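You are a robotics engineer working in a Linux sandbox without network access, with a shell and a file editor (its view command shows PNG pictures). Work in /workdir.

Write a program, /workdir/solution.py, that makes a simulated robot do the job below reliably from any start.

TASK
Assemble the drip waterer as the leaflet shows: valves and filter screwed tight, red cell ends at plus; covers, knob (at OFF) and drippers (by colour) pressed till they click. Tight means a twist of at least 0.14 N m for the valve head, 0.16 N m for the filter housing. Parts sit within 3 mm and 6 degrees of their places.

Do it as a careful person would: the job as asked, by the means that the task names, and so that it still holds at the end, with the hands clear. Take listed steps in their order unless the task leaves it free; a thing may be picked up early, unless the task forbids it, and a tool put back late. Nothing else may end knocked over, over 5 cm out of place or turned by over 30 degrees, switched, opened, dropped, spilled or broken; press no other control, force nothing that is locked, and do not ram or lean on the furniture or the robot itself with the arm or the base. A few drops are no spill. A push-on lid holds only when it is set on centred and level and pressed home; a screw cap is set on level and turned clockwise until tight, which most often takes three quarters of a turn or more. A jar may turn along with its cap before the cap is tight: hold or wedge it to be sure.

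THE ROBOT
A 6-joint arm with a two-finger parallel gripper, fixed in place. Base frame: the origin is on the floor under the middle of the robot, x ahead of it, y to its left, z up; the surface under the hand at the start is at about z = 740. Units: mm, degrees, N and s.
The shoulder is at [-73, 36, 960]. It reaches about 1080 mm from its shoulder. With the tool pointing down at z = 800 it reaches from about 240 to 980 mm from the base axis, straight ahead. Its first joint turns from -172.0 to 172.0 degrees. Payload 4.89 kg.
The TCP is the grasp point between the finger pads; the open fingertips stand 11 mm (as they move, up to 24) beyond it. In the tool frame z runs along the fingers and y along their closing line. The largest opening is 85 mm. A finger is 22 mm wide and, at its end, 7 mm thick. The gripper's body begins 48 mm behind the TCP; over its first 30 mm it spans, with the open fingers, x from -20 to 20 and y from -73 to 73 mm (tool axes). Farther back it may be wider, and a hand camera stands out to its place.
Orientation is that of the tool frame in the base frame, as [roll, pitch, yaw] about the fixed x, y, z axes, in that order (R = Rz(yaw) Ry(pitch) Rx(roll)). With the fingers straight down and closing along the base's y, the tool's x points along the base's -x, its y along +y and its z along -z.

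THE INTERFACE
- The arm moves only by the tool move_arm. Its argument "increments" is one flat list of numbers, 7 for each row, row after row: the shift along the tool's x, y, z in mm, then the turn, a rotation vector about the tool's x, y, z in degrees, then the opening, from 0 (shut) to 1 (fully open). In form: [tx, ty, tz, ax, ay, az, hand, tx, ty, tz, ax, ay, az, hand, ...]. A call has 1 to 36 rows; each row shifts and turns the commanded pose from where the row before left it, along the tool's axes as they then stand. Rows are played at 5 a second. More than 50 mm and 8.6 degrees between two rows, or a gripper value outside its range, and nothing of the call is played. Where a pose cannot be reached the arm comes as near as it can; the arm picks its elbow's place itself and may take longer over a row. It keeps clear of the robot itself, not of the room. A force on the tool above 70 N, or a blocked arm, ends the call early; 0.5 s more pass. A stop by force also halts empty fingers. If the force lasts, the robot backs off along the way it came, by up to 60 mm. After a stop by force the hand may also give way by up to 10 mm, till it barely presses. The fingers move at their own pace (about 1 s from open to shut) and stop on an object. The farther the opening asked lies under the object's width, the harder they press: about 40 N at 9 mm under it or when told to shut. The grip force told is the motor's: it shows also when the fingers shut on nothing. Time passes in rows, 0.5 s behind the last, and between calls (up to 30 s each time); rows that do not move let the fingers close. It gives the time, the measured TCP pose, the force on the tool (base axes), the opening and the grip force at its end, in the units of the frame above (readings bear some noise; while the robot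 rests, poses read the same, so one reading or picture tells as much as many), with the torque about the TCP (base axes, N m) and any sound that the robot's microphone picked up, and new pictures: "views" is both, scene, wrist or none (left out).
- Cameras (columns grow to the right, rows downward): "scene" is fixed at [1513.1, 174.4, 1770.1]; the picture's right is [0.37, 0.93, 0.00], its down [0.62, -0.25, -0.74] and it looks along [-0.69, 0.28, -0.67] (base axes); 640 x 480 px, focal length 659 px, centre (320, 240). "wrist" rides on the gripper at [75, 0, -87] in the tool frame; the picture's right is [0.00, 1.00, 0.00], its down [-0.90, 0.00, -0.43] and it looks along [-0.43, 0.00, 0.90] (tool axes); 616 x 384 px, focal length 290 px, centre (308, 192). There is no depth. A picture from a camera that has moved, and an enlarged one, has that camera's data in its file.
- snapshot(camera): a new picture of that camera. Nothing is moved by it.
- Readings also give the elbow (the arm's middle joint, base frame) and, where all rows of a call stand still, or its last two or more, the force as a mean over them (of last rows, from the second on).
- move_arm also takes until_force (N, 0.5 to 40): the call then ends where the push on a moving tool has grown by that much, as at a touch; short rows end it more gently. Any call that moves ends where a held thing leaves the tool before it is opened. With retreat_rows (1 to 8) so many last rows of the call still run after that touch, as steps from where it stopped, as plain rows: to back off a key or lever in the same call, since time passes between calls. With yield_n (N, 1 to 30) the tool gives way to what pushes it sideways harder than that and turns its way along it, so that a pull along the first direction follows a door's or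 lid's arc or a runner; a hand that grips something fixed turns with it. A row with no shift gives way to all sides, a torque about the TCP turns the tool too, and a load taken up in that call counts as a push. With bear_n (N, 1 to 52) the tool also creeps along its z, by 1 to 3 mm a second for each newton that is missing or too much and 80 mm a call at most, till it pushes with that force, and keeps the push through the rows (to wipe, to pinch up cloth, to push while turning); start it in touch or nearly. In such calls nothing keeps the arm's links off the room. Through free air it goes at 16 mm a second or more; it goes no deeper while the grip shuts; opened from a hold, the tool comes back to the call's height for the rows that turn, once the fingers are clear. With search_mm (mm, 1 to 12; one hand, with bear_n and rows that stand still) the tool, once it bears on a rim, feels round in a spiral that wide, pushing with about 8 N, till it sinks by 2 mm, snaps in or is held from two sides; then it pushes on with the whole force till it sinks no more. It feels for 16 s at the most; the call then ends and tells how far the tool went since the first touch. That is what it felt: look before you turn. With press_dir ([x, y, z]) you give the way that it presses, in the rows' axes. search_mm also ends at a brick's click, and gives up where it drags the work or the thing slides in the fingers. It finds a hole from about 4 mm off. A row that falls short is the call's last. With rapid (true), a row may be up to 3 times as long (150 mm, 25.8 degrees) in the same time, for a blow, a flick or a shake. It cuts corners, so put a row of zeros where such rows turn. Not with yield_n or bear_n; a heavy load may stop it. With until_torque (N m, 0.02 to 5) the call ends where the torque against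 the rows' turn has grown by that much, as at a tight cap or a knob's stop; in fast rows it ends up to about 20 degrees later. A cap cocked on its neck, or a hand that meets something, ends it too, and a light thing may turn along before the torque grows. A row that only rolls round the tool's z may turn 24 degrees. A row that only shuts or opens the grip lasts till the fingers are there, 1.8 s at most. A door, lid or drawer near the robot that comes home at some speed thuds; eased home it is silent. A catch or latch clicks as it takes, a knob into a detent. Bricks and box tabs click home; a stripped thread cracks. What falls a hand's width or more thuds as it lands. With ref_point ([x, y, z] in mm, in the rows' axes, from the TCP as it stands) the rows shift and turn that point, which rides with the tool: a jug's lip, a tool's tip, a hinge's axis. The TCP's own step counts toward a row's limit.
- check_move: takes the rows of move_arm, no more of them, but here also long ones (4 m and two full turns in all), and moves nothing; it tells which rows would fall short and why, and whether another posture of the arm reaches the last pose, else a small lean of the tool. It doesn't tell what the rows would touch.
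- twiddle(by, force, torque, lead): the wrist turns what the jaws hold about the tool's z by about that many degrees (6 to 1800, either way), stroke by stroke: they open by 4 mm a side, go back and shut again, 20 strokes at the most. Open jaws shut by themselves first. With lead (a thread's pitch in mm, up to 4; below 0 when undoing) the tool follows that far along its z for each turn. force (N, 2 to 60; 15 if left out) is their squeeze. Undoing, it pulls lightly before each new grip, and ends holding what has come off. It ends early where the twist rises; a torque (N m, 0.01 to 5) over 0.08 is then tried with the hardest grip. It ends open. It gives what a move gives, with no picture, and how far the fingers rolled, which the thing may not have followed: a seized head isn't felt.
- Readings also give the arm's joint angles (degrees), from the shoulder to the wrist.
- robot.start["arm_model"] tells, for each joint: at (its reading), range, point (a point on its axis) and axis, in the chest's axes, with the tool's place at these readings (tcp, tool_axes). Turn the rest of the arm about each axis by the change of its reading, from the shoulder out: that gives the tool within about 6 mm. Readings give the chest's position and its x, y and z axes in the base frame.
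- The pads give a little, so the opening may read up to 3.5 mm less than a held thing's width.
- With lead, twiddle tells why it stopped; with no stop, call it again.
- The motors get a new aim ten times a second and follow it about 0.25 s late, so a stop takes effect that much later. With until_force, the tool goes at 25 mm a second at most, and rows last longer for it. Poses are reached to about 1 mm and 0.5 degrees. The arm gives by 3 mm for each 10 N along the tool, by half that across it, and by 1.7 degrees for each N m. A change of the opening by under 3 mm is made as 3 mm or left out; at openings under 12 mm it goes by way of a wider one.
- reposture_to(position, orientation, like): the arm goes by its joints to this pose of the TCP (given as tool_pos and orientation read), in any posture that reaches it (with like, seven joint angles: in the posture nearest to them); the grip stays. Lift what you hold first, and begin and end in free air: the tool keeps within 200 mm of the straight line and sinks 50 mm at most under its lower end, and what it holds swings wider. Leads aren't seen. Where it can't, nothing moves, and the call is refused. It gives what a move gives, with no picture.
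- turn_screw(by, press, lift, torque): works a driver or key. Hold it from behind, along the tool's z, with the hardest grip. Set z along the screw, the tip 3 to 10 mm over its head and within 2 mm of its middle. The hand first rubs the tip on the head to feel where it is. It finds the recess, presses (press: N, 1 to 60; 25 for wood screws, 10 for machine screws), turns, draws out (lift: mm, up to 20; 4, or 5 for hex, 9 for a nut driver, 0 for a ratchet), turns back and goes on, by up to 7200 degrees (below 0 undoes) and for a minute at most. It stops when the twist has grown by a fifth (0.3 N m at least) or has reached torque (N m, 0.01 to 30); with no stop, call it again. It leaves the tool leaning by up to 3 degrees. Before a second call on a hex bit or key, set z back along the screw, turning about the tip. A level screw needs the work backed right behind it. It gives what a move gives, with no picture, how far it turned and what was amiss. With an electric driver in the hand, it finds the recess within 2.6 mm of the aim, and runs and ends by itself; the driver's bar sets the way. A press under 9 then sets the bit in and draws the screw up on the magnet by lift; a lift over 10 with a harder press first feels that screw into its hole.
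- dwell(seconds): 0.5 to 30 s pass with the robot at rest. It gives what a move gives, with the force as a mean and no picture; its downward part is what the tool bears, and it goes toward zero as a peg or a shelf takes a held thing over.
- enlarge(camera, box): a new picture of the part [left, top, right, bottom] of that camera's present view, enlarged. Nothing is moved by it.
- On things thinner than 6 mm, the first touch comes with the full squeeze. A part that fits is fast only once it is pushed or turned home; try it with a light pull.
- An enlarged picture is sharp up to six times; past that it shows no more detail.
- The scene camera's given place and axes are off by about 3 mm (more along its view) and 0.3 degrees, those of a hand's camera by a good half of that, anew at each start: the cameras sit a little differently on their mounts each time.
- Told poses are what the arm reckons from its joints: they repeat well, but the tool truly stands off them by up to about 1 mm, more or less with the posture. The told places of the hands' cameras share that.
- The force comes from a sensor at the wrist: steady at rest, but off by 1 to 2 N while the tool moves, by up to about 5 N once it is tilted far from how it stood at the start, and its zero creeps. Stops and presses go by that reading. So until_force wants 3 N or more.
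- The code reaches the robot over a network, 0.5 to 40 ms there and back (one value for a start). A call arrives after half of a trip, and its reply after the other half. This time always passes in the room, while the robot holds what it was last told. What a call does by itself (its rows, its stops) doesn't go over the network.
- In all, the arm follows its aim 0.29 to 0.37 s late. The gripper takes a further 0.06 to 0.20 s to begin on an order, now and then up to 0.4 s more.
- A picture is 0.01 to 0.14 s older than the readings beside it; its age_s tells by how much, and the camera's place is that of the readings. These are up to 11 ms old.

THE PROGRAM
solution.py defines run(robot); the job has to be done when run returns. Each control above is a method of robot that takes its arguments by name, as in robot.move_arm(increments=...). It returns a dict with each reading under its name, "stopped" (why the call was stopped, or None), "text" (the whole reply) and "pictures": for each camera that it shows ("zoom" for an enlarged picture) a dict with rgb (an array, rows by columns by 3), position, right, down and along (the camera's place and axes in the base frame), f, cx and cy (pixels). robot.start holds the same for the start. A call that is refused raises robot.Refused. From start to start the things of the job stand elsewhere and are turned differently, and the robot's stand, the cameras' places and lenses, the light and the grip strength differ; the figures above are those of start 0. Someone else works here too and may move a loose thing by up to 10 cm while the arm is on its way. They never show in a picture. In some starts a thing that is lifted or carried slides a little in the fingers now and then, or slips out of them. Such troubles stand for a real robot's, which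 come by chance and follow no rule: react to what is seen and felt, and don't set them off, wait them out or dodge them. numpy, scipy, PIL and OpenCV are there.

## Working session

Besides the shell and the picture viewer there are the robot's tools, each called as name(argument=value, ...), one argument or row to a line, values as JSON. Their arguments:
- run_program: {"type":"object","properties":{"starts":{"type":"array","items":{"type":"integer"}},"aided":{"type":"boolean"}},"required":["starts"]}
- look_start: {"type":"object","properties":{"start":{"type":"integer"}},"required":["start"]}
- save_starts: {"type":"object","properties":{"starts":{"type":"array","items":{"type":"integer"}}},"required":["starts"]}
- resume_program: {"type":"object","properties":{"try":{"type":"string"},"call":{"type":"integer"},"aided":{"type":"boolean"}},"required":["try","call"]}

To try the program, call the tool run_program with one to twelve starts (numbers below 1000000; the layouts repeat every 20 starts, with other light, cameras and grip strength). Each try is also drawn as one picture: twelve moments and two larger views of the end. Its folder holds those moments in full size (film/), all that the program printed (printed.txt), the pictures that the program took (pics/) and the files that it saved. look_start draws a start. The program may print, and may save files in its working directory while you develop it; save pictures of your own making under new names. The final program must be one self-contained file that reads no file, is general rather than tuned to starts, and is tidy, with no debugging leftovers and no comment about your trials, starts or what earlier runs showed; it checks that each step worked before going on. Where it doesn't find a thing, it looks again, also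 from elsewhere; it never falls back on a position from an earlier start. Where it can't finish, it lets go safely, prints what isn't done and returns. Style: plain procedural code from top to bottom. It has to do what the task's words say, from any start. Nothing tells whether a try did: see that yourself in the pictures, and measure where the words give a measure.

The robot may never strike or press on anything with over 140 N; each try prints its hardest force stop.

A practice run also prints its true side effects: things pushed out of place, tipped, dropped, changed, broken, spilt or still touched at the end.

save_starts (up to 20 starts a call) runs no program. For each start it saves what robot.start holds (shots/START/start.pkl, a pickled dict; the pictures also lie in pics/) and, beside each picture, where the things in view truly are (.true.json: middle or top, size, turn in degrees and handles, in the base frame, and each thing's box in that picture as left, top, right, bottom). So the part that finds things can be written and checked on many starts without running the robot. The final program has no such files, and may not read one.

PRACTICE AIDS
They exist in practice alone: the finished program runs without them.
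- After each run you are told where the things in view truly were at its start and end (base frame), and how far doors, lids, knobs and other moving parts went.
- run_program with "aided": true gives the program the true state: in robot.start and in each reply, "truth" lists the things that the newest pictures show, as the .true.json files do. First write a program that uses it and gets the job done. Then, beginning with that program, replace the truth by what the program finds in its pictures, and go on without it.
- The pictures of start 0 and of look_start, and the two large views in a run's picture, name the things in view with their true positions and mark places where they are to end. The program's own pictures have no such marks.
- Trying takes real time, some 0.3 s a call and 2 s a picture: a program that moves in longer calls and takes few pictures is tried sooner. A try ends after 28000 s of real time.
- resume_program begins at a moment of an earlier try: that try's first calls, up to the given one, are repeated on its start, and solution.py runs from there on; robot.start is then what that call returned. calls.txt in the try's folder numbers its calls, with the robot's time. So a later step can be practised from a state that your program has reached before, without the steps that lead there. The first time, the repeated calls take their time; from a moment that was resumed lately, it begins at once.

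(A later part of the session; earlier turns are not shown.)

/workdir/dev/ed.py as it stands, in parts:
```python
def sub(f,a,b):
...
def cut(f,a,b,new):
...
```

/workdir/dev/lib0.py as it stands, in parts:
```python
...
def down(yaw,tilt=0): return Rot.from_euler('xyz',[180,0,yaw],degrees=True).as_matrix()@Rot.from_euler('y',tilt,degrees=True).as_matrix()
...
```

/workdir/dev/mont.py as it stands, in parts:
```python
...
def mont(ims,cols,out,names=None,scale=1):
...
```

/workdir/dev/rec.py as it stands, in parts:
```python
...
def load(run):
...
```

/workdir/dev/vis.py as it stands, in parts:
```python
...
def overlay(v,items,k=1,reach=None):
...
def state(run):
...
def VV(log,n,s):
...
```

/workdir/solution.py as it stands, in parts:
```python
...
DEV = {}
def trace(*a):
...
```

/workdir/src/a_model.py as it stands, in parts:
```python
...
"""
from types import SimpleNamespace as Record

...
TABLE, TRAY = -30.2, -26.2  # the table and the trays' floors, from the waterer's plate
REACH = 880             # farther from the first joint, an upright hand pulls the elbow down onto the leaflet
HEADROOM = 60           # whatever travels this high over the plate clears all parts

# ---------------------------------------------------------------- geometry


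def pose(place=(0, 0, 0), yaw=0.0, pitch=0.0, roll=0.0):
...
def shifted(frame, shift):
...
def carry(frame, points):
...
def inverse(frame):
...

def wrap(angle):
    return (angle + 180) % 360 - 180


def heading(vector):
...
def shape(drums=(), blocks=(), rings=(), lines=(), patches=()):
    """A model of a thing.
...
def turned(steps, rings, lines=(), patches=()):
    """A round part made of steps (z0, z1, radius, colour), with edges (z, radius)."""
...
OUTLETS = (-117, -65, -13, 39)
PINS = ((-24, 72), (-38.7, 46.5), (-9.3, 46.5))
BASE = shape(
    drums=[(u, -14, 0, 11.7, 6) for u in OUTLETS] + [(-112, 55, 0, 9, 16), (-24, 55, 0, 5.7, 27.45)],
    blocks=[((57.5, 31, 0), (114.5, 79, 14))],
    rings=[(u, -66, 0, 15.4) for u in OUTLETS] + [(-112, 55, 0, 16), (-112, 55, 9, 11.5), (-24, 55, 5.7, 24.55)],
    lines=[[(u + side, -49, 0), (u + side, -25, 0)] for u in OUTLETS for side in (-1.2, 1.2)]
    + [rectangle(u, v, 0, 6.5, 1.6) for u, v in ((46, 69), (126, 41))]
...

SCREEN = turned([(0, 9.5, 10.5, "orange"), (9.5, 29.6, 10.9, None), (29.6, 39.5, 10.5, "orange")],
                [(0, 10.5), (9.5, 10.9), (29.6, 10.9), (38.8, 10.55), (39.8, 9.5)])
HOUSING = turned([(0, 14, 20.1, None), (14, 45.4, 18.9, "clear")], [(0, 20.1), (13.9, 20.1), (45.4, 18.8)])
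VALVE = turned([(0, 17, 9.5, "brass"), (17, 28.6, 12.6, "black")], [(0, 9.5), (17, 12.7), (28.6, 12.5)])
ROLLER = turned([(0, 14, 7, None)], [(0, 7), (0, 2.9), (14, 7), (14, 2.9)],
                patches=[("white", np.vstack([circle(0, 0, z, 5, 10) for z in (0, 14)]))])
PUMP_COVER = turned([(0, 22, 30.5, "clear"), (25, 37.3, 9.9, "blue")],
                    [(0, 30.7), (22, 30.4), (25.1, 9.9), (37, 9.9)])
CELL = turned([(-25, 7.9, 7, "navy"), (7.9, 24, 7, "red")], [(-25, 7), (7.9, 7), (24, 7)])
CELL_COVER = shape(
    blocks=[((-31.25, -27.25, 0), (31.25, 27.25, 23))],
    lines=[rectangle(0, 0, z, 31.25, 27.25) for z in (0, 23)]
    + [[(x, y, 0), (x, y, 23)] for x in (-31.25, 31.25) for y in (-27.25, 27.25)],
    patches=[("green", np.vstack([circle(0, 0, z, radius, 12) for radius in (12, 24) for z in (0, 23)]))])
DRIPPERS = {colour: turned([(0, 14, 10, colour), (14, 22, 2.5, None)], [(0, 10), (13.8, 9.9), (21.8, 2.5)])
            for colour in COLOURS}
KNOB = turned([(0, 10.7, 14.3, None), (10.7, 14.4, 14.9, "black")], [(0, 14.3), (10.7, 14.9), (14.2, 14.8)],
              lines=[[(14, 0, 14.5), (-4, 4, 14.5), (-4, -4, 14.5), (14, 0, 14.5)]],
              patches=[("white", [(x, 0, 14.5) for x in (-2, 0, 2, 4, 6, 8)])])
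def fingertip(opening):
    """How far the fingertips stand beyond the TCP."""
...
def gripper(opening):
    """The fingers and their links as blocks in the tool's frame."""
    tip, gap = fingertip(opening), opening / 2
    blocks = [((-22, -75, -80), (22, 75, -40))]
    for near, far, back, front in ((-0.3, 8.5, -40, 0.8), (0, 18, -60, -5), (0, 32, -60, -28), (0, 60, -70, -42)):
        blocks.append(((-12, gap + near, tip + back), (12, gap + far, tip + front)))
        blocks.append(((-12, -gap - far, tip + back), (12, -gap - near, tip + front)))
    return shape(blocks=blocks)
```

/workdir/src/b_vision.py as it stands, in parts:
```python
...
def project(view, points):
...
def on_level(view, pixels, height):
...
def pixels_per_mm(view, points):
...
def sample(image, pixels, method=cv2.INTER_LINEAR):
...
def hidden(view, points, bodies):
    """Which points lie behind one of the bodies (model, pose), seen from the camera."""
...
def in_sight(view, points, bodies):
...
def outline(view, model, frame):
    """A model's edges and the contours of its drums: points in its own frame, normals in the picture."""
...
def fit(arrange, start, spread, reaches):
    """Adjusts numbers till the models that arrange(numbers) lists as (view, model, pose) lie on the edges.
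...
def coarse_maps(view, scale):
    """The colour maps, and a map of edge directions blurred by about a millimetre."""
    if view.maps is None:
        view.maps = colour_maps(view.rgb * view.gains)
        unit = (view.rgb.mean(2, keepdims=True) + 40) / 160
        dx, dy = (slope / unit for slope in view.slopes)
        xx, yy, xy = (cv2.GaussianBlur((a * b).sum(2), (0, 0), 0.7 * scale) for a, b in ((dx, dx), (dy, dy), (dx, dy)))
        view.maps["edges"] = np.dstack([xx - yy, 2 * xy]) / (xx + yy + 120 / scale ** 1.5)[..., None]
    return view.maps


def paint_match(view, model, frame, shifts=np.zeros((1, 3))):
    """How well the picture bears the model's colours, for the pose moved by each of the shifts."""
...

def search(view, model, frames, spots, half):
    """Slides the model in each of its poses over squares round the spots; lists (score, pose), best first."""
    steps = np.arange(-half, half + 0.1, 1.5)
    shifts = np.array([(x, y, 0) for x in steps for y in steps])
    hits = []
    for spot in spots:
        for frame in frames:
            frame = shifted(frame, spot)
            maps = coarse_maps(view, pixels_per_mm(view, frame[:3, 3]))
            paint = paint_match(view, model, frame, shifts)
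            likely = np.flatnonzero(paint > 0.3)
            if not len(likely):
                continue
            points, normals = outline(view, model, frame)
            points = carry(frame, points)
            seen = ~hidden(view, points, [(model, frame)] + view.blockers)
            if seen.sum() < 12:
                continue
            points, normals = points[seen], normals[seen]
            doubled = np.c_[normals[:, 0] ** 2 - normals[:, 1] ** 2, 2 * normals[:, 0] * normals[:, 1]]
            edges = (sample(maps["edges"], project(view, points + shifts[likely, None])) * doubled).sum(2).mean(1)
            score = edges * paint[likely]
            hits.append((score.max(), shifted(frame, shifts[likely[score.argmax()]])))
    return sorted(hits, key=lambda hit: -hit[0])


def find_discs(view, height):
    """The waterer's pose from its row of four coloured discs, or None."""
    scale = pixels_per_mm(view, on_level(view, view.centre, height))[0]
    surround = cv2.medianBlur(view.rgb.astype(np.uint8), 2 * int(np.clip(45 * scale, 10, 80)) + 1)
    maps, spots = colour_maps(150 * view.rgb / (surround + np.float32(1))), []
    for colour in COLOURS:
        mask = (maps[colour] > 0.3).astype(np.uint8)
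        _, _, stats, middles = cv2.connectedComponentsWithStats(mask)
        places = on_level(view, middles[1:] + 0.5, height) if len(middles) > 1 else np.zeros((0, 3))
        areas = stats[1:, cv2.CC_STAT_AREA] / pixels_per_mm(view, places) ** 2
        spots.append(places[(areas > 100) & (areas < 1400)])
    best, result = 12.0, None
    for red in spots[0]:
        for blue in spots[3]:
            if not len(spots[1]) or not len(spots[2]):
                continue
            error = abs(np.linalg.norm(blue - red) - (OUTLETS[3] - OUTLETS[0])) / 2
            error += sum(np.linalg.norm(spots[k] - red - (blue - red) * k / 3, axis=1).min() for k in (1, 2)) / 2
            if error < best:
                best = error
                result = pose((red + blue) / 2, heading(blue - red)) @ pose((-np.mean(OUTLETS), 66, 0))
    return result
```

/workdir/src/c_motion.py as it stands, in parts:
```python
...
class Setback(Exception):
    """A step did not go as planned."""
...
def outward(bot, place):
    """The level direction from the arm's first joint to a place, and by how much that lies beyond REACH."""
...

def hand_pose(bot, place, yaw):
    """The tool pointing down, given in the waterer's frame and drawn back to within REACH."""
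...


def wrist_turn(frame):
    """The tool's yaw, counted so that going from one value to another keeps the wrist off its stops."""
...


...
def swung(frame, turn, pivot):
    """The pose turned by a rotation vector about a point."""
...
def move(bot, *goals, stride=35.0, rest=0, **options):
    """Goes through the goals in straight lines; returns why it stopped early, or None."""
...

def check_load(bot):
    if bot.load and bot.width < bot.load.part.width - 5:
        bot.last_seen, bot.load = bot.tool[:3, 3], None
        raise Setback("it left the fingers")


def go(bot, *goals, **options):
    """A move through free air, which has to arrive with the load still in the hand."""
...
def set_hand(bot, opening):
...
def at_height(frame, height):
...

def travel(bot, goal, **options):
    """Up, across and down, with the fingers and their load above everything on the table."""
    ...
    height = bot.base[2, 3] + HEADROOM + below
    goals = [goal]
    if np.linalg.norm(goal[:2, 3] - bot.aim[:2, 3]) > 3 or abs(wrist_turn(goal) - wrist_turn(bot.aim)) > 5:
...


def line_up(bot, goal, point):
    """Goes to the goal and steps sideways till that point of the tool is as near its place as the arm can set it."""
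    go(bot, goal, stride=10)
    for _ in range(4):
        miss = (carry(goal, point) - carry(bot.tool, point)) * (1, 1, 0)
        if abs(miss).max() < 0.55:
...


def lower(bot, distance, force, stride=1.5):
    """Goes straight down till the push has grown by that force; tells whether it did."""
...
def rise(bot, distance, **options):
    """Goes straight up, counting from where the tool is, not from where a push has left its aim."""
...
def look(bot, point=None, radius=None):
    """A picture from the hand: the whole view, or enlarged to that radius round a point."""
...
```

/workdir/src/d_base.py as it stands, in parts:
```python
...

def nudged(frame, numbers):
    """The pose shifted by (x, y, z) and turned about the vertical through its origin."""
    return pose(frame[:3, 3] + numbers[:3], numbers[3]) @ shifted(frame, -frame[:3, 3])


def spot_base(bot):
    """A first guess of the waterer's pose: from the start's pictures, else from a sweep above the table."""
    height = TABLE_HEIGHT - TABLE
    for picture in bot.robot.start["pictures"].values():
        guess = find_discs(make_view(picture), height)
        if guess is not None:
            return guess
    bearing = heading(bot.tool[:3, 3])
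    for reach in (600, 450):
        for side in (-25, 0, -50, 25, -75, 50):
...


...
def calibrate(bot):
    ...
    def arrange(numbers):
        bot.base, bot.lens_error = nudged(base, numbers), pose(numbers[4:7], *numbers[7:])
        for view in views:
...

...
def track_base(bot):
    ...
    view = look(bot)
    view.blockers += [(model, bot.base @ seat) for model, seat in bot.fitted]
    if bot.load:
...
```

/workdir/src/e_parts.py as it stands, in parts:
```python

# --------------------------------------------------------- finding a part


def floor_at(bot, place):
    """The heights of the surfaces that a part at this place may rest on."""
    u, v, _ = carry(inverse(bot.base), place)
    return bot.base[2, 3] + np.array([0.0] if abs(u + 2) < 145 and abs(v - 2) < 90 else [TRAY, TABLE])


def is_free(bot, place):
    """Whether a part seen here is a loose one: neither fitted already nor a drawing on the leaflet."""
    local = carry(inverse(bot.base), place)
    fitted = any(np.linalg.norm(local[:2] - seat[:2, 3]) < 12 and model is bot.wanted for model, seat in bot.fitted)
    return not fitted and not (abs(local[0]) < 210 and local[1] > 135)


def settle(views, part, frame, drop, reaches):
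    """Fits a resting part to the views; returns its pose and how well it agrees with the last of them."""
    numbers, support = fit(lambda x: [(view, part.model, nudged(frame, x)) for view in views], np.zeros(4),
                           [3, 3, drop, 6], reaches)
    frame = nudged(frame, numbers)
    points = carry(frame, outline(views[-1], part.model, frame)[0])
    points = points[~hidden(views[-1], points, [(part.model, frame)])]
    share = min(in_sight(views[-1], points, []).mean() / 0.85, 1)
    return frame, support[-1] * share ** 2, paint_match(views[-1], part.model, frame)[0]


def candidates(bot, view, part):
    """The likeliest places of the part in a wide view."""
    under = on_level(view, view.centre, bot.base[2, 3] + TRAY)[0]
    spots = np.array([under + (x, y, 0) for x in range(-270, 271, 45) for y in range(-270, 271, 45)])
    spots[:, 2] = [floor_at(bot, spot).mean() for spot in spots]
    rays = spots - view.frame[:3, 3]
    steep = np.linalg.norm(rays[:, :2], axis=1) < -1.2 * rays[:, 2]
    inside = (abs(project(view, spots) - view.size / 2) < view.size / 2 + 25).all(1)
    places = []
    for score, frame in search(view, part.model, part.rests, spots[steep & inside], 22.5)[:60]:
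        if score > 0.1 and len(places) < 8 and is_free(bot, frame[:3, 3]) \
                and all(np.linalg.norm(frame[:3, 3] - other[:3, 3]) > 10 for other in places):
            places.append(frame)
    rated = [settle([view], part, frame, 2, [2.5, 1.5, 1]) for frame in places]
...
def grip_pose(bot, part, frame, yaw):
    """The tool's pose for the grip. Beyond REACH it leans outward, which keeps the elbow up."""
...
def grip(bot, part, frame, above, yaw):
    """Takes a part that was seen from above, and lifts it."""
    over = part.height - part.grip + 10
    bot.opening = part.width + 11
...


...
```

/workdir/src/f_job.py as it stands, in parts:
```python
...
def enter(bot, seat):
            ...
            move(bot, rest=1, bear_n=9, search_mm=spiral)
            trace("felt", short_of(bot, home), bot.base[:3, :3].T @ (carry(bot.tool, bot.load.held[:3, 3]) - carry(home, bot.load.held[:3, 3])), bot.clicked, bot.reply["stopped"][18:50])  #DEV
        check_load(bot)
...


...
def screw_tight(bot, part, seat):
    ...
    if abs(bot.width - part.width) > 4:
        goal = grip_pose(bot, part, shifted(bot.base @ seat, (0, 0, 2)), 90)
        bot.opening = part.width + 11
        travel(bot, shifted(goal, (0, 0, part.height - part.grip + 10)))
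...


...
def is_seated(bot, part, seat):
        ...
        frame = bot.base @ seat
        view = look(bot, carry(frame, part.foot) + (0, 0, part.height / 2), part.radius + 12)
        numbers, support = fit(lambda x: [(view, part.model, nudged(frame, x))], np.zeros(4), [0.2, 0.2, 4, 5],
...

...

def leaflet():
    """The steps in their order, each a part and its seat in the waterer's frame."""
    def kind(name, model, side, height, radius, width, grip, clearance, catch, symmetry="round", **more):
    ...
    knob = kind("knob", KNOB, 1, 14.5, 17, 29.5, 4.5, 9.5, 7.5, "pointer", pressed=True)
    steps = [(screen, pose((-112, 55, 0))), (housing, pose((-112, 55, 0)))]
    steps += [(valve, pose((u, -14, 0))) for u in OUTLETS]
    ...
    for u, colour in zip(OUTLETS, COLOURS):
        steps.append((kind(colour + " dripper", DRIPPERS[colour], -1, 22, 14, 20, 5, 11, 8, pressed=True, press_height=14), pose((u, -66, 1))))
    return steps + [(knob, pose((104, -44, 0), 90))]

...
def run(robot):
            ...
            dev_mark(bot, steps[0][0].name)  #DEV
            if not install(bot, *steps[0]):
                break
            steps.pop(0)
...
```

View /tmp/a.png

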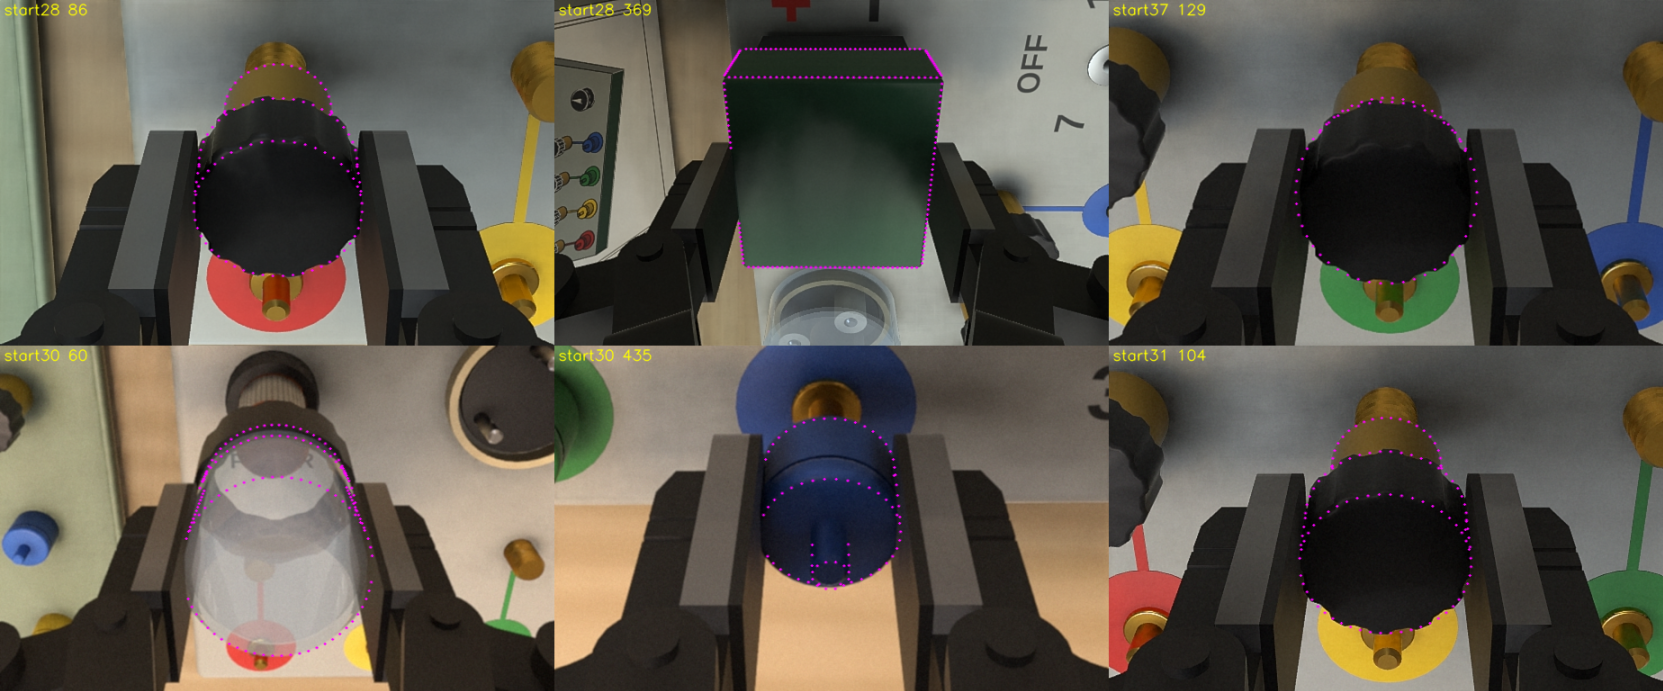

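```bash
cd /workdir && cp -r src /tmp/src_019 && python3 - <<'E'
exec(open('dev/ed.py').read())
sub('a_model.py','''HEADROOM = 60           # whatever travels this high over the plate clears all parts
''','''HEADROOM = 60           # whatever travels this high over the plate clears all parts
SPARE = (95, -5, 0)     # a bare place on the plate, where a part can be set down and taken anew
LEANS = (-50, 25)       # how far the hand may lean away from its camera, and toward it
''')
sub('a_model.py','''def wrap(angle):''','''def unit(vector):
    return vector / (np.linalg.norm(vector) + 1e-9)


def wrap(angle):''')
sub('a_model.py','''SCREEN = turned(''','''RELIEF = shape(
    drums=BASE.drums + [(u, -66, 0, 10, 5.5) for u in OUTLETS] + [(u, v, 0, 17, 3) for u, v in PINS]
    + [(104, -44, 0, 10, 4)],
    blocks=BASE.blocks + [((-147, -88, TABLE), (143, 92, 0))])

SCREEN = turned(''')
sub('a_model.py','''    return shape(blocks=blocks)
''','''    return shape(blocks=blocks)


def underside(opening):
    """Points of the fingers, their links and the camera that could meet something, in the tool's frame."""
    tip, gap = fingertip(opening), opening / 2
    profile = ((0, 0), (4, 0), (7.5, 0), (14, -12), (20, -28), (28, -33), (36, -38), (45, -44), (55, -50))
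    fingers = [(x, side * (gap + out), tip + back) for x in range(-12, 13, 4) for side in (-1, 1)
               for out, back in profile]
    return np.array(fingers + [(x, y, -66) for x in (60, 80, 100) for y in (-40, -20, 0, 20, 40)])
''')
sub('b_vision.py','''        unit = (view.rgb.mean(2, keepdims=True) + 40) / 160
        dx, dy = (slope / unit for slope in view.slopes)''','''        light = (view.rgb.mean(2, keepdims=True) + 40) / 160
        dx, dy = (slope / light for slope in view.slopes)''')
cut('b_vision.py','def search(','def find_discs','''def slide(view, model, frame, shifts):
    """The one of the shifts that suits the picture's colours and edges best: its score and the shifted pose."""
    maps = coarse_maps(view, pixels_per_mm(view, frame[:3, 3]))
    paint = paint_match(view, model, frame, shifts)
    likely = np.flatnonzero(paint > 0.3)
    if not len(likely):
        return 0, frame
    points, normals = outline(view, model, frame)
    points = carry(frame, points)
    seen = ~hidden(view, points, [(model, frame)] + view.blockers)
    if seen.sum() < 12:
        return 0, frame
    points, normals = points[seen], normals[seen]
    doubled = np.c_[normals[:, 0] ** 2 - normals[:, 1] ** 2, 2 * normals[:, 0] * normals[:, 1]]
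    edges = (sample(maps["edges"], project(view, points + shifts[likely, None])) * doubled).sum(2).mean(1)
    score = edges * paint[likely]
    return score.max(), shifted(frame, shifts[likely[score.argmax()]])


def search(view, model, frames, spots, half):
    """Slides the model in each of its poses over squares round the spots; lists (score, pose), best first."""
    steps = np.arange(-half, half + 0.1, 1.5)
    shifts = np.array([(x, y, 0) for x in steps for y in steps])
    hits = [slide(view, model, shifted(frame, spot), shifts) for spot in spots for frame in frames]
    return sorted((hit for hit in hits if hit[0] > 0), key=lambda hit: -hit[0])


''')
cut('c_motion.py','def hand_pose(','def wrist_turn','''def hand_pose(bot, place, yaw, lean=0):
    """The tool pointing down, given in the waterer's frame and drawn back to within REACH."""
    frame = bot.base @ pose(place, yaw, lean, 180)
    way, excess = outward(bot, frame[:3, 3])
    return shifted(frame, -excess * way)


''')
cut('c_motion.py','def check_load(','def go(','''def check_load(bot):
    if bot.load and bot.width < bot.load.width - 4:
        bot.last_seen, bot.load = bot.tool[:3, 3], None
        raise Setback("it left the fingers")


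''')
cut('c_motion.py','def travel(','    goals = [goal]','''def hang(bot, frame):
    """How far the hand and its load reach below the TCP at that pose."""
    points = underside(0)
    if bot.load:
        points = np.vstack([points, carry(bot.load.held, bot.load.part.model.points)])
    return frame[2, 3] - carry(frame, points)[:, 2].min()


def travel(bot, goal, **options):
    """Up, across and down, with the fingers and their load above everything on the table."""
    height = bot.base[2, 3] + HEADROOM + max(hang(bot, bot.aim), hang(bot, goal))
''')
cut('d_base.py','def nudged(','def spot_base','''def nudged(frame, numbers):
    """The pose shifted by (x, y, z) and turned about its origin by the further numbers, yaw first."""
    return pose(frame[:3, 3] + numbers[:3], *numbers[3:]) @ shifted(frame, -frame[:3, 3])


def local(bot, points):
    return carry(inverse(bot.base), points)


def fitted_bodies(bot):
    return [(model, bot.base @ seat) for model, seat in bot.fitted]


''')
sub('d_base.py','bot.base, bot.lens_error = nudged(base, numbers), pose','bot.base, bot.lens_error = nudged(base, numbers[:4]), pose')
sub('d_base.py','view.blockers += [(model, bot.base @ seat) for model, seat in bot.fitted]','view.blockers += fitted_bodies(bot)')
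open('src/e_parts.py','w').write('''

# --------------------------------------------------------- finding a part


def floor_at(bot, place):
    """The height of the surface under a place: the plate, or midway between the table and a tray's floor."""
    u, v, _ = local(bot, place)
    return bot.base[2, 3] + (0 if abs(u + 2) < 145 and abs(v - 2) < 90 else (TRAY + TABLE) / 2)


def is_free(bot, part, frame):
    """Whether a part seen here is a loose one: neither fitted already nor a drawing on the leaflet."""
    u, v, _ = local(bot, carry(frame, part.middle))
    fitted = any(model is part.model and np.hypot(u - seat[0, 3], v - seat[1, 3]) < 12 for model, seat in bot.fitted)
    return not fitted and not (abs(u) < 210 and v > 135)


def postures(part, step):
    """The ways that a part may come to lie, each with its middle over the origin and its lowest point at 0."""
    frames = []
    for tilt in range(0, 91 if part.reversible else 181, step):
        count = max(round(360 * np.sin(np.radians(tilt)) / step), 1)
        for yaw in np.arange(count) * 360 / count:
            for spin in range(0, 180, step) if part.symmetry == "box" else [0]:
                frame = pose(yaw=yaw, pitch=tilt) @ pose(yaw=spin)
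                lowest = carry(frame, part.model.points)[:, 2].min()
                frames.append(shifted(frame, -np.r_[carry(frame, part.middle)[:2], lowest]))
    return frames


def in_stance(part, frame):
    """Whether a part stands or lies as it does in its seat."""
    return abs(frame[2, 2] - part.stance[2, 2]) < 1e-4


def settle(views, part, frame, drop, reaches, level=True):
    """Fits a part to the views, level or free to tilt; tells how well it then agrees with each of them."""
    spread = [3, 3, drop, 6] + ([] if level else [10, 10])
    numbers, support = fit(lambda x: [(view, part.model, nudged(frame, x)) for view in views],
                           np.zeros(len(spread)), spread, reaches)
    frame = nudged(frame, numbers)
    for index, view in enumerate(views):
        points = carry(frame, outline(view, part.model, frame)[0])
        points = points[~hidden(view, points, [(part.model, frame)])]
        support[index] *= min(in_sight(view, points, []).sum() / (0.85 * len(points) + 1), 1) ** 2
    return Record(frame=frame, support=np.array(support), paint=paint_match(views[0], part.model, frame)[0],
                  views=views)


def candidates(bot, view, part, astray):
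    """The likeliest places of the part in a wide view."""
    under = on_level(view, view.centre, bot.base[2, 3] + TRAY)[0]
    spots = np.array([under + (x, y, 0) for x in range(-270, 271, 45) for y in range(-270, 271, 45)])
    spots[:, 2] = [floor_at(bot, spot) for spot in spots]
    rays = spots - view.frame[:3, 3]
    steep = np.linalg.norm(rays[:, :2], axis=1) < -1.2 * rays[:, 2]
    inside = (abs(project(view, spots) - view.size / 2) < view.size / 2 + 25).all(1)
    frames = part.rests[::3] + postures(part, 45 if part.symmetry == "box" else 30) if astray else part.rests
    groups = []
    for score, frame in search(view, part.model, frames, spots[steep & inside], 22.5)[:400]:
        if score > 0.1 and is_free(bot, part, frame):
            near = [group for group in groups
                    if np.linalg.norm(carry(frame, part.middle) - carry(group[0], part.middle)) < 12]
            if near:
                near[0].append(frame)
            elif len(groups) < 10:
                groups.append([frame])
    rated = [max((settle([view], part, frame, 2, [2.5, 1.5, 1], not astray) for frame in group[:3 if astray else 1]),
                 key=merit) for group in groups]
    rated.sort(key=merit, reverse=True)
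    trace("candidates", *[np.r_[local(bot, carry(r.frame, part.middle)).round(), r.support, r.paint] for r in rated[:6]])  #DEV
    return [carry(entry.frame, part.middle) for entry in rated[:5 if astray else 3]
            if entry.support[0] > 0.25 and merit(entry) > 0.14 and is_free(bot, part, entry.frame)]


def merit(sighting):
    return sighting.support.mean() * sighting.paint


def look_closely(bot, part, place, aside):
    u, v, _ = local(bot, place)
    travel(bot, hand_pose(bot, (u + aside, v - 45, HEADROOM + 26), 90), rest=2)
    view = look(bot, place, part.radius + 36)
    view.blockers += [body for body in fitted_bodies(bot) if body[0] not in (HOUSING, PUMP_COVER)]
    return view


def recognise(bot, part, place):
    """Looks for a part that rests in its usual stance near that place; None if it is not there."""
    view = look_closely(bot, part, place, 0)
    hits = search(view, part.model, part.rests, [np.r_[place[:2], floor_at(bot, place)]], 15)
    best = max((settle([view], part, frame, 1.5, [2.5, 1.5, 1, 0.7]) for _, frame in hits[:3]), key=merit, default=None)
    trace("recognise", *([local(bot, best.frame[:3, 3]), best.support, best.paint] if best else []))  #DEV
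    return best if best and best.support[0] > 0.42 and best.paint > 0.45 else None


def study(bot, part, place):
    """Looks from two sides for a part that may lie any way, and on top of something; None if it is not there."""
    first = look_closely(bot, part, place, 0)
    second = look_closely(bot, part, place, 65 if local(bot, place)[0] < 0 else -65)
    floor = floor_at(bot, place)
    spot = on_level(first, project(first, place), floor + part.height / 2)[0]
    rated = []
    for frames, count, level in ((part.rests, 4, True), (postures(part, 18), 16, False)):
        for _, frame in search(first, part.model, frames, [np.r_[spot[:2], floor]], 15)[:count]:
            ray = first.frame[:3, 3] - carry(frame, part.middle)
            heights = np.arange(TABLE - 2, 32) + bot.base[2, 3] - floor
            frame = slide(second, part.model, frame, np.outer(heights, ray / ray[2]))[1]
            sighting = settle([first, second], part, frame, 4, [3, 2, 1.2, 0.8, 0.7], level)
            rated.append((merit(sighting) * (1.1 if level else 1), sighting))
    rated.sort(key=lambda entry: -entry[0])
    trace("study", *[np.r_[local(bot, carry(r.frame, part.middle)).round(), np.degrees(np.arccos(r.frame[2, 2].clip(-1, 1))).round(), heading(bot.base[:3, :3].T @ r.frame[:3, 2]).round(), r.support, r.paint] for _, r in rated[:3]])  #DEV
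    best = rated[0][1] if rated else None
    return best if best and best.support.mean() > 0.45 and best.paint > 0.4 else None


def find(bot, part):
    """Looks for a loose part: where it was last, on its tray, then all round, and at last in any posture."""
    set_hand(bot, 85)
    own, other = 285 * part.side, -285 * part.side
    usual = [(own, 60), (own, -90), (0, 40), (0, -110), (other, 60), (other, -90), (own * 1.5, 40), (own, 20)]
    everywhere = [(-70, -30), (70, -30), (own, -30), (0, -170), (0, 60), (own, -170), (other, -30), (other, -170),
                  (own * 1.6, 0), (other * 1.6, 0), (own, 100)]
    stations = [(place, False) for place in usual] + [(place, True) for place in everywhere]
    if bot.last_seen is not None:
        u, v, _ = local(bot, bot.last_seen)
        stations = [(place, True) for place in [(u, v - 30)] + everywhere[:4]] + stations
    seen = []
    for (u, v), astray in stations:
        move(bot, at_height(bot.aim, max(bot.aim[2, 3], bot.base[2, 3] + HEADROOM + 25)),
             hand_pose(bot, (u, v, 175), 90), rest=2)
        places = candidates(bot, look(bot), part, astray)
        if astray and bot.last_seen is not None:
            places.sort(key=lambda place: np.linalg.norm((place - bot.last_seen)[:2]) > 130)
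        for place in places:
            if astray and any(np.linalg.norm((place - other)[:2]) < 8 for other in seen):
                continue
            sighting = (study if astray else recognise)(bot, part, place)
            if sighting and is_free(bot, part, sighting.frame):
                return sighting
            seen += [place] * astray
    raise Setback("it is nowhere in sight")


# ---------------------------------------------------------- taking a part


def ground(bot, points, floor):
    """How high the waterer and its fitted parts stand under the points; elsewhere it is the floor given."""
    places, heights = local(bot, points), np.full(len(points), floor)
    for model, seat in [(RELIEF, pose())] + bot.fitted:
        if seat[2, 2] < 0.5:
            model, seat = shape(blocks=[((-25, -7, 0), (25, 7, 7))]), pose(seat[:3, 3])
        flat, base = places[:, :2] - seat[:2, 3], bot.base[2, 3] + seat[2, 3]
        for x, y, _, top, radius in model.drums:
            heights = np.where(np.hypot(*(flat - (x, y)).T) < radius + 1, np.maximum(heights, base + top), heights)
        for low, high in model.blocks:
            over = ((flat > low[:2] - 1) & (flat < high[:2] + 1)).all(1)
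            heights = np.where(over, np.maximum(heights, base + high[2]), heights)
    return heights


def clutter(view, part, frame, grip):
    """How much there is to be seen where the open fingers would come down."""
    gap = grip.width / 2
    spots = np.array([(x, side * y, 0) for x in range(-13, 14, 2) for y in np.arange(gap + 3, gap + 32, 1.5)
                      for side in (-1, 1)])
    weights = np.where(abs(spots[:, 1]) < gap + 18, 1, 0.3)
    lowest = carry(frame, part.model.points)[:, 2].min()
    spots = carry(pose(np.r_[grip.tips[:2], lowest + 5], wrist_turn(grip.tool)), spots)
    seen = in_sight(view, spots, [(part.model, frame)])
    edges = np.linalg.norm(sample(view.maps["edges"], project(view, spots)[None])[0], axis=1)
    return np.average(np.where(seen, edges, 0.05), weights=weights)


def shape_grip(bot, part, frame, wish, endwise, shift):
    """The grip nearest to a wished attitude of the tool: across the part's axis, or endwise on its two ends.

    It goes as deep as the known surroundings allow; its depth tells how far the fingertips pass the waist.
    """
    axis = frame[:3, 2]
    height, width = part.waists[-1 if axis[2] < -0.4 else 0]
    waist, across = carry(frame, (0, 0, height)), unit(wish[:3, 1] - (wish[:3, 1] @ axis) * axis)
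    if endwise:
        waist, across, width = carry(frame, part.middle), axis, part.length
    elif part.symmetry == "box":
        across = frame[:3, 1]
    across = across * np.sign(across @ wish[:3, 1] + 1e-9)
    along = unit(wish[:3, 2] - (wish[:3, 2] @ across) * across)
    tool = pose(waist)
    tool[:3, :3] = np.column_stack([np.cross(across, along), across, along])
    tool = tool @ pose((shift, 0, part.depth - fingertip(width)))
    floor = np.clip(carry(frame, part.model.points)[:, 2].min(), *(bot.base[2, 3] + np.array([TABLE, TRAY])))
    points = carry(tool, np.vstack([underside(width + 10), underside(width)]))
    lift = max((ground(bot, points, floor) + 1 - points[:, 2]).max(), 0)
    tool = shifted(tool, (0, 0, lift))
    return Record(tool=tool, width=width, depth=part.depth - lift, tips=carry(tool, (0, 0, fingertip(width))),
                  way=(wish, endwise, shift))


def righting(part, held):
    """The tool's lean for setting down a part that is held so, and how far it is then from its usual stance."""
    x, y, z = held[:3, 2]
    rod = part.symmetry == "rod"
    if abs(y) > 0.7:
        return 0, 0 if rod else 90
    slant = np.degrees(np.arctan2(x, -z))
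    lean = np.clip(-slant, *LEANS)
    if not rod and abs(slant + lean) < 22:
        return lean, 0
    lean = np.clip(np.copysign(90, slant) - slant, *LEANS)
    return lean, abs(abs(slant + lean) - 90 * rod)


def plan_grip(bot, part, sighting, seat):
    """The best grip: with room for the fingers, within reach and, if possible, fit to go straight to the seat."""
    frame, turn = sighting.frame, heading(bot.base[:3, 0])
    way, _ = outward(bot, frame[:3, 3])
    swing = wrap(heading(seat[:3, 1]) + turn - heading(frame[:3, 1]))
    grips = []
    for yaw in range(-75, 256, 15):
        upright = pose(yaw=turn + yaw, roll=180)
        wishes = [upright] + [pose(yaw=turn + yaw, pitch=lean, roll=180) for lean in (LEANS[1], -LEANS[1])]
        wishes += [swung(upright, lean * np.cross(way, (0, 0, 1)), np.zeros(3)) for lean in (10, 18, 26)]
        for wish, endwise, shift in product(wishes, {False, abs(frame[2, 2]) < 0.6}, (0, -6, 6)):
            direct = in_stance(part, frame) and wish is upright and not endwise and not shift
            if direct and part.symmetry == "pointer":
                direct = -30 <= yaw <= 210 and -30 <= yaw + swing <= 210
            grip = shape_grip(bot, part, frame, wish, endwise, shift)
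            if abs(wrap(heading(grip.tool[:3, 1]) - heading(upright[:3, 1]))) > 7.6 or abs(grip.tool[2, 1]) > 0.6 \\
                    or grip.depth < 0.5 or outward(bot, carry(grip.tool, (0, 0, -250)))[1] > 5:
                continue
            grip.direct = direct
            grip.cost = clutter(sighting.views[0], part, frame, grip) + abs(yaw - 90) / 4000 + 0.1 / (grip.depth + 0.5)
            if not direct:
                grip.cost += 0.4 + righting(part, inverse(grip.tool) @ frame)[1] / 300
                grip.cost += abs(shift) / 200 + 0.3 * (1 + grip.tool[2, 2])
            for other in bot.shunned:
                if np.linalg.norm(grip.tips - other.tips) < 20 and abs(grip.tool[:3, 1] @ other.tool[:3, 1]) > 0.8:
                    grip.cost += 0.3 + 0.5 * (np.linalg.norm(grip.tool[:3, 3] - other.tool[:3, 3]) < 4)
            grips.append(grip)
    if not grips:
        raise Setback("the fingers cannot get at it")
    best = min(grips, key=lambda grip: grip.cost)
    trace("plan", len(grips), best.direct, round(wrap(wrist_turn(best.tool) - turn)), round(np.degrees(np.arccos(-best.tool[2, 2].clip(-1, 1)))), best.way[1:], best.depth, best.cost)  #DEV
    return best


def take(bot, part, sighting, grip):
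    """Looks once more from right above, closes the fingers on the part and lifts it."""
    frame = sighting.frame
    over = carry(frame, part.model.points)[:, 2].max() + 10 + hang(bot, grip.tool) - grip.tool[2, 3]
    bot.opening = min(grip.width + 10, 85)
    travel(bot, shifted(grip.tool, (0, 0, over)), rest=2)
    view = look(bot, carry(frame, part.middle), part.radius + 10)
    closer = settle(sighting.views + [view], part, frame, 3, [3, 2, 1.2, 0.8, 0.6], in_stance(part, frame))
    trace("closer", local(bot, closer.frame[:3, 3]), closer.support)  #DEV
    if closer.support[-1] < 0.4 or np.linalg.norm(carry(closer.frame, part.middle) - carry(frame, part.middle)) > 5:
        raise Setback("it is no longer where it was seen")
    grip = shape_grip(bot, part, closer.frame, *grip.way)
    line_up(bot, shifted(grip.tool, (0, 0, over - 5)), (0, 0, 20))
    bot.shunned.append(grip)
    if lower(bot, bot.aim[2, 3] - grip.tool[2, 3], 5, stride=3):
        trace("met", bot.tool[2, 3] - grip.tool[2, 3])  #DEV
        if bot.tool[2, 3] - grip.tool[2, 3] > grip.depth - 0.5:
            raise Setback("the fingers met something")
        rise(bot, 0.7)
    set_hand(bot, 0)
    trace("grip", bot.width, bot.tool[:3, 3] - grip.tool[:3, 3], bot.reply["elbow"][2])  #DEV
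    if abs(bot.width - grip.width) > 3.5:
        set_hand(bot, grip.width + 12)
        raise Setback("the grip missed")
    bot.shunned.pop()
    bot.load = Record(part=part, held=inverse(bot.tool) @ closer.frame, source=bot.tool, width=bot.width)
    rise(bot, 12, stride=8)


def put_down(bot, goal):
    """Sets the load down, with the tool at about that pose, and lets go."""
    part, width = bot.load.part, bot.load.width
    travel(bot, shifted(goal, (0, 0, 14)), stride=25)
    lower(bot, 22, 3, stride=2)
    check_load(bot)
    bot.last_seen, bot.load = carry(bot.tool @ bot.load.held, part.middle), None
    rise(bot, 0)
    set_hand(bot, width + 10)
    rise(bot, part.length + 10, stride=15)


def set_aside(bot):
    """Sets the load on the spare place, turned as far toward its usual stance as the wrist allows."""
    part, held = bot.load.part, bot.load.held
    goal = hand_pose(bot, SPARE, 90 if abs(held[1, 2]) > 0.7 else 180, righting(part, held)[0])
    offset = carry(goal @ held, part.middle) - goal[:3, 3]
    trace("aside", righting(part, held))  #DEV
    put_down(bot, shifted(goal, (-offset[0], -offset[1], hang(bot, goal))))


def pick(bot, part, seat):
    """Finds a part and takes it with the hand upright; one that lies wrong or too far off is set aside first."""
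    for _ in range(5):
        sighting = find(bot, part)
        grip = plan_grip(bot, part, sighting, seat)
        take(bot, part, sighting, grip)
        if grip.direct:
            held = bot.load.held
            facing = heading(held[:3, 1]) + 90
            if part.symmetry != "pointer":
                facing = 0 if part.symmetry == "round" else 180 * round(facing / 180)
            bot.load.held = pose(held[:3, 3] * (1, 0, 1), facing, roll=180) @ part.stance
            return
        set_aside(bot)
    raise Setback("it does not come to rest the right way up")


def look_in_hand(bot):
    """Measures how the load sits between the fingers, where it may have slid down."""
    part, held = bot.load.part, bot.load.held
    view = look(bot, carry(bot.tool @ held, part.middle), part.radius + 12)
    pivot = pose((0, 0, 18))

    def sitting(numbers):
        return pivot @ pose(numbers[:3], 0, numbers[3]) @ inverse(pivot) @ held @ pose(yaw=numbers[4])

    spread = [0.8, 0.2, 1, 1.5, 5 if part.symmetry == "pointer" else 0.001]
    fits = [fit(lambda x: [(view, part.model, view.tool @ sitting(x))], (0, 0, slid, 0, 0), spread, [2, 1.2, 0.8, 0.6])
            for slid in (0, 2, 4, 6, 8, 10, -2, -4)]
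    numbers, support = max(fits, key=lambda entry: entry[1][0] - abs(entry[0][0]) / 15 - abs(entry[0][2]) / 80)
    trace("in hand", numbers, support, held[:3, 3])  #DEV
    result = sitting(numbers)
    if abs(numbers[3]) < 2.5:
        upright = sitting(numbers * (1, 1, 1, 0, 1))
        result = shifted(upright, carry(result, part.foot) - carry(upright, part.foot))
    return result
''')
sub('a_model.py','from types import','from itertools import product\nfrom types import')
sub('f_job.py','bot.reply["stopped"][18:50])','str(bot.reply["stopped"])[18:50])')
s=open('src/f_job.py').read().replace('part.height - part.grip +','part.sunk +');open('src/f_job.py','w').write(s)
sub('f_job.py','''        goal = grip_pose(bot, part, shifted(bot.base @ seat, (0, 0, 2)), 90)
''','''        goal = hand_pose(bot, seat[:3, 3] + (0, 0, part.height - part.sunk + fingertip(part.width) + 2), 90)
''')
sub('f_job.py','look(bot, carry(frame, part.foot) + (0, 0, part.height / 2), part.radius + 12)','look(bot, carry(frame, part.middle), part.radius + 12)')
sub('f_job.py','    for _ in range(4):\n        try:','    for _ in range(8):\n        try:')
cut('f_job.py','def leaflet():','    steps = [(screen','''def kind(name, model, side, length, radius, waists, depth, clearance, catch, symmetry="round", **more):
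    """A kind of part.

    side: its tray, left (-1) or right; radius: of a ball that holds it; waists: where along its axis
    it is gripped and how wide it is there (the last serves when it lies upside down); depth: how far
    the fingertips pass the waist; clearance: the height of its seat's rim; catch: within this height
    of home it is past that rim.
    """
    part = Record(name=name, model=model, side=side, length=length, radius=radius, waists=waists, depth=depth,
                  clearance=clearance, catch=catch, symmetry=symmetry, width=waists[0][1], height=length,
                  stance=pose(), foot=(0, 0, 0), middle=(0, 0, length / 2), sunk=length - waists[0][0] + depth,
                  torque=0, pressed=False, clicks=True, reversible=False)
    if symmetry == "rod":
        part.stance, part.foot, part.middle = pose(pitch=90), (part.width / 2, 0, 0), (0, 0, 0)
        part.height, part.sunk = part.width, part.width / 2 + depth
    turns = {"round": [0], "pointer": range(0, 360, 20), "box": range(0, 180, 6), "rod": range(0, 360, 10)}
    part.rests = [pose((0, 0, part.foot[0]), turn) @ part.stance for turn in turns[symmetry]]
    part.press_height = part.height
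    vars(part).update(more)
    return part


def leaflet():
    """The steps in their order, each a part and its seat in the waterer's frame."""
    screen = kind("filter screen", SCREEN, -1, 40, 22, [(30, 21.5)], 8, 9, 7.5,
                  pressed=True, clicks=False, reversible=True)
    housing = kind("filter housing", HOUSING, -1, 49, 30, [(32, 37.5), (10, 40.5)], 8, 40, 8, torque=0.2, lead=2)
    valve = kind("valve head", VALVE, -1, 28.6, 17, [(24, 26), (11, 19)], 8, 12, 7, torque=0.18, lead=1.5)
    roller = kind("pump roller", ROLLER, 1, 14, 10, [(11, 14)], 6.5, 14.5, 2, reversible=True)
    pump_cover = kind("pump cover", PUMP_COVER, 1, 37.3, 34, [(33, 20), (11, 61)], 6.5, 17.5, 4, pressed=True)
    cell = kind("cell", CELL, 1, 50, 26, [(0, 14)], 4.5, 10.5, 7, "rod", pressed=True, clicks=False)
    cell_cover = kind("cell cover", CELL_COVER, 1, 23, 40, [(17, 54.5), (9, 54.5)], 8, 19.5, 8, "box", pressed=True)
    knob = kind("knob", KNOB, 1, 14.5, 17, [(11, 29.5), (5, 29)], 7.5, 9.5, 7.5, "pointer", pressed=True)
''')
cut('f_job.py','''        steps.append((kind(colour''','    return steps +','''        dripper = kind(colour + " dripper", DRIPPERS[colour], -1, 22, 14, [(11, 20), (5, 20)], 7.5, 11, 6.5,
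                       pressed=True, press_height=14)
        steps.append((dripper, pose((u, -66, 1))))
''')
sub('e_parts.py','height, width = part.waists[-1 if axis[2] < -0.4 else 0]','height, width = part.waists[-1 if axis[2] < -0.4 else 0]')
sub('f_job.py','[(24, 26), (11, 19)]','[(24, 26)]')
sub('f_job.py','''            if not install(bot, *steps[0]):
''','''            if not install(bot, *steps[0]) and not DEV.get("go_on"):
''') if False else None
E
cat > dev/drop.py <<'E'
# forced drops: after the first direct pick of chosen steps let the part fall somewhere along its way
import zlib
_pick=pick;_install=install
def install(bot,part,seat):
    k=DEV['k']=DEV.get('k',-1)+1
    DEV.setdefault('rng',np.random.default_rng(zlib.crc32(bot.lens.rgb.tobytes()) if hasattr(bot.lens,'rgb') else DEV.get('seed',0)))
    DEV['armed']=DEV['rng'].random()<DEV.get('p',1)
    n=len(bot.fitted);ok=_install(bot,part,seat);trace('RESULT',part.name,ok)
    return True
def pick(bot,part,seat):
    _pick(bot,part,seat)
    if DEV['armed']:
        DEV['armed']=False;rng=DEV['rng']
        a=local(bot,bot.tool[:3,3]);t=rng.uniform(0.1,1);p=a+(seat[:3,3]-a)*t;p[2]=HEADROOM+hang(bot,bot.aim)
        goal=hand_pose(bot,p,90,rng.uniform(-1,1)*DEV.get('tilt',0))
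        travel(bot,goal,stride=25)
        set_hand(bot,bot.width+6);move(bot,rest=8)
        bot.last_seen,bot.load=bot.tool[:3,3],None
        trace('DROP',part.name,p[:2])
        raise Setback('dropped on purpose')
E
cat > /tmp/t4.py <<'E'
import sys;sys.path.insert(0,'/workdir/dev')
import time,pickle
exec(open('/workdir/dev/vis.py').read())
import subprocess;subprocess.run(['python3','/workdir/dev/build.py'])
exec(open('/workdir/solution.py').read());DEV['echo']=1
steps=leaflet();P={p.name:p for p,_ in steps}
def mkbot(s):
    return Record(base=s['base'],shoulder=s['shoulder'],fitted=[(p.model,seat) for p,seat in steps[:s['k']]],shunned=[],load=None,last_seen=None)
def nearest(S,n): return S[max((k for k in S if k[0]<=n),key=lambda k:k[0])]
if __name__=='__main__':
    st,log,_=load('019_start31');S=state('019_start31');s=dict(nearest(S,240));s['width']=85;bot=mkbot(s);part=P['pump roller']
    for n in (216,240,246):
        t=time.time();candidates(bot,VV(log,n,s),part,True);print(time.time()-t)
    vs=[VV(log,262,s),VV(log,264,dict(s,width=25))]
    look_closely=lambda *a: vs.pop(0)
    t=time.time();r=study(bot,part,carry(bot.base,(69,-49,7)));print(time.time()-t)
    t=time.time();g=plan_grip(bot,part,r,steps[8][1]);print(time.time()-t)
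    mont([overlay(v,[(part.model,r.frame)]) for v in r.views],2,'/tmp/a.png',None,1)
E
python3 /tmp/t4.py
```

```text
0 candidates [307.   -17.   -21.     0.75   1.  ] [ 70.   -49.     9.     0.78   0.86] [320.   -23.   -21.     0.64   1.  ] [ -3.   -38.    10.     0.38   1.  ] [ -8.   -65.     9.     0.46   0.67] [-89.   -39.    10.     0.41   0.67]
4.724896669387817
0 candidates [202.    55.   -20.     0.7    0.98] [259.    57.   -21.     0.54   0.87] [ 71.   -46.     7.     0.45   1.  ] [92.   41.    9.    0.8   0.44] [ 67.    82.   -19.     0.27   1.  ] [140.   -20.     9.     0.62   0.42]
4.3937578201293945
0 candidates [138.   -21.   -19.     0.84   0.97] [110.   -43.     9.     0.75   1.  ] [154.     1.    10.     0.7    0.97] [ 33.   -76.     8.     0.61   1.  ] [ 14.   -84.   -20.     0.63   0.96] [ 71.   -49.     9.     0.52   0.94]
2.891740560531616
0 study [ 69.   -50.     7.    90.   158.     0.89   0.93   0.97] [ 69.   -50.     7.    90.   -22.     0.88   0.93   0.96] [ 69.   -50.     7.    90.   158.     0.88   0.9    0.97]
0.4361433982849121
0 plan 42 False 158 25 (False, -6) 3.75 0.67
0.47438597679138184
```

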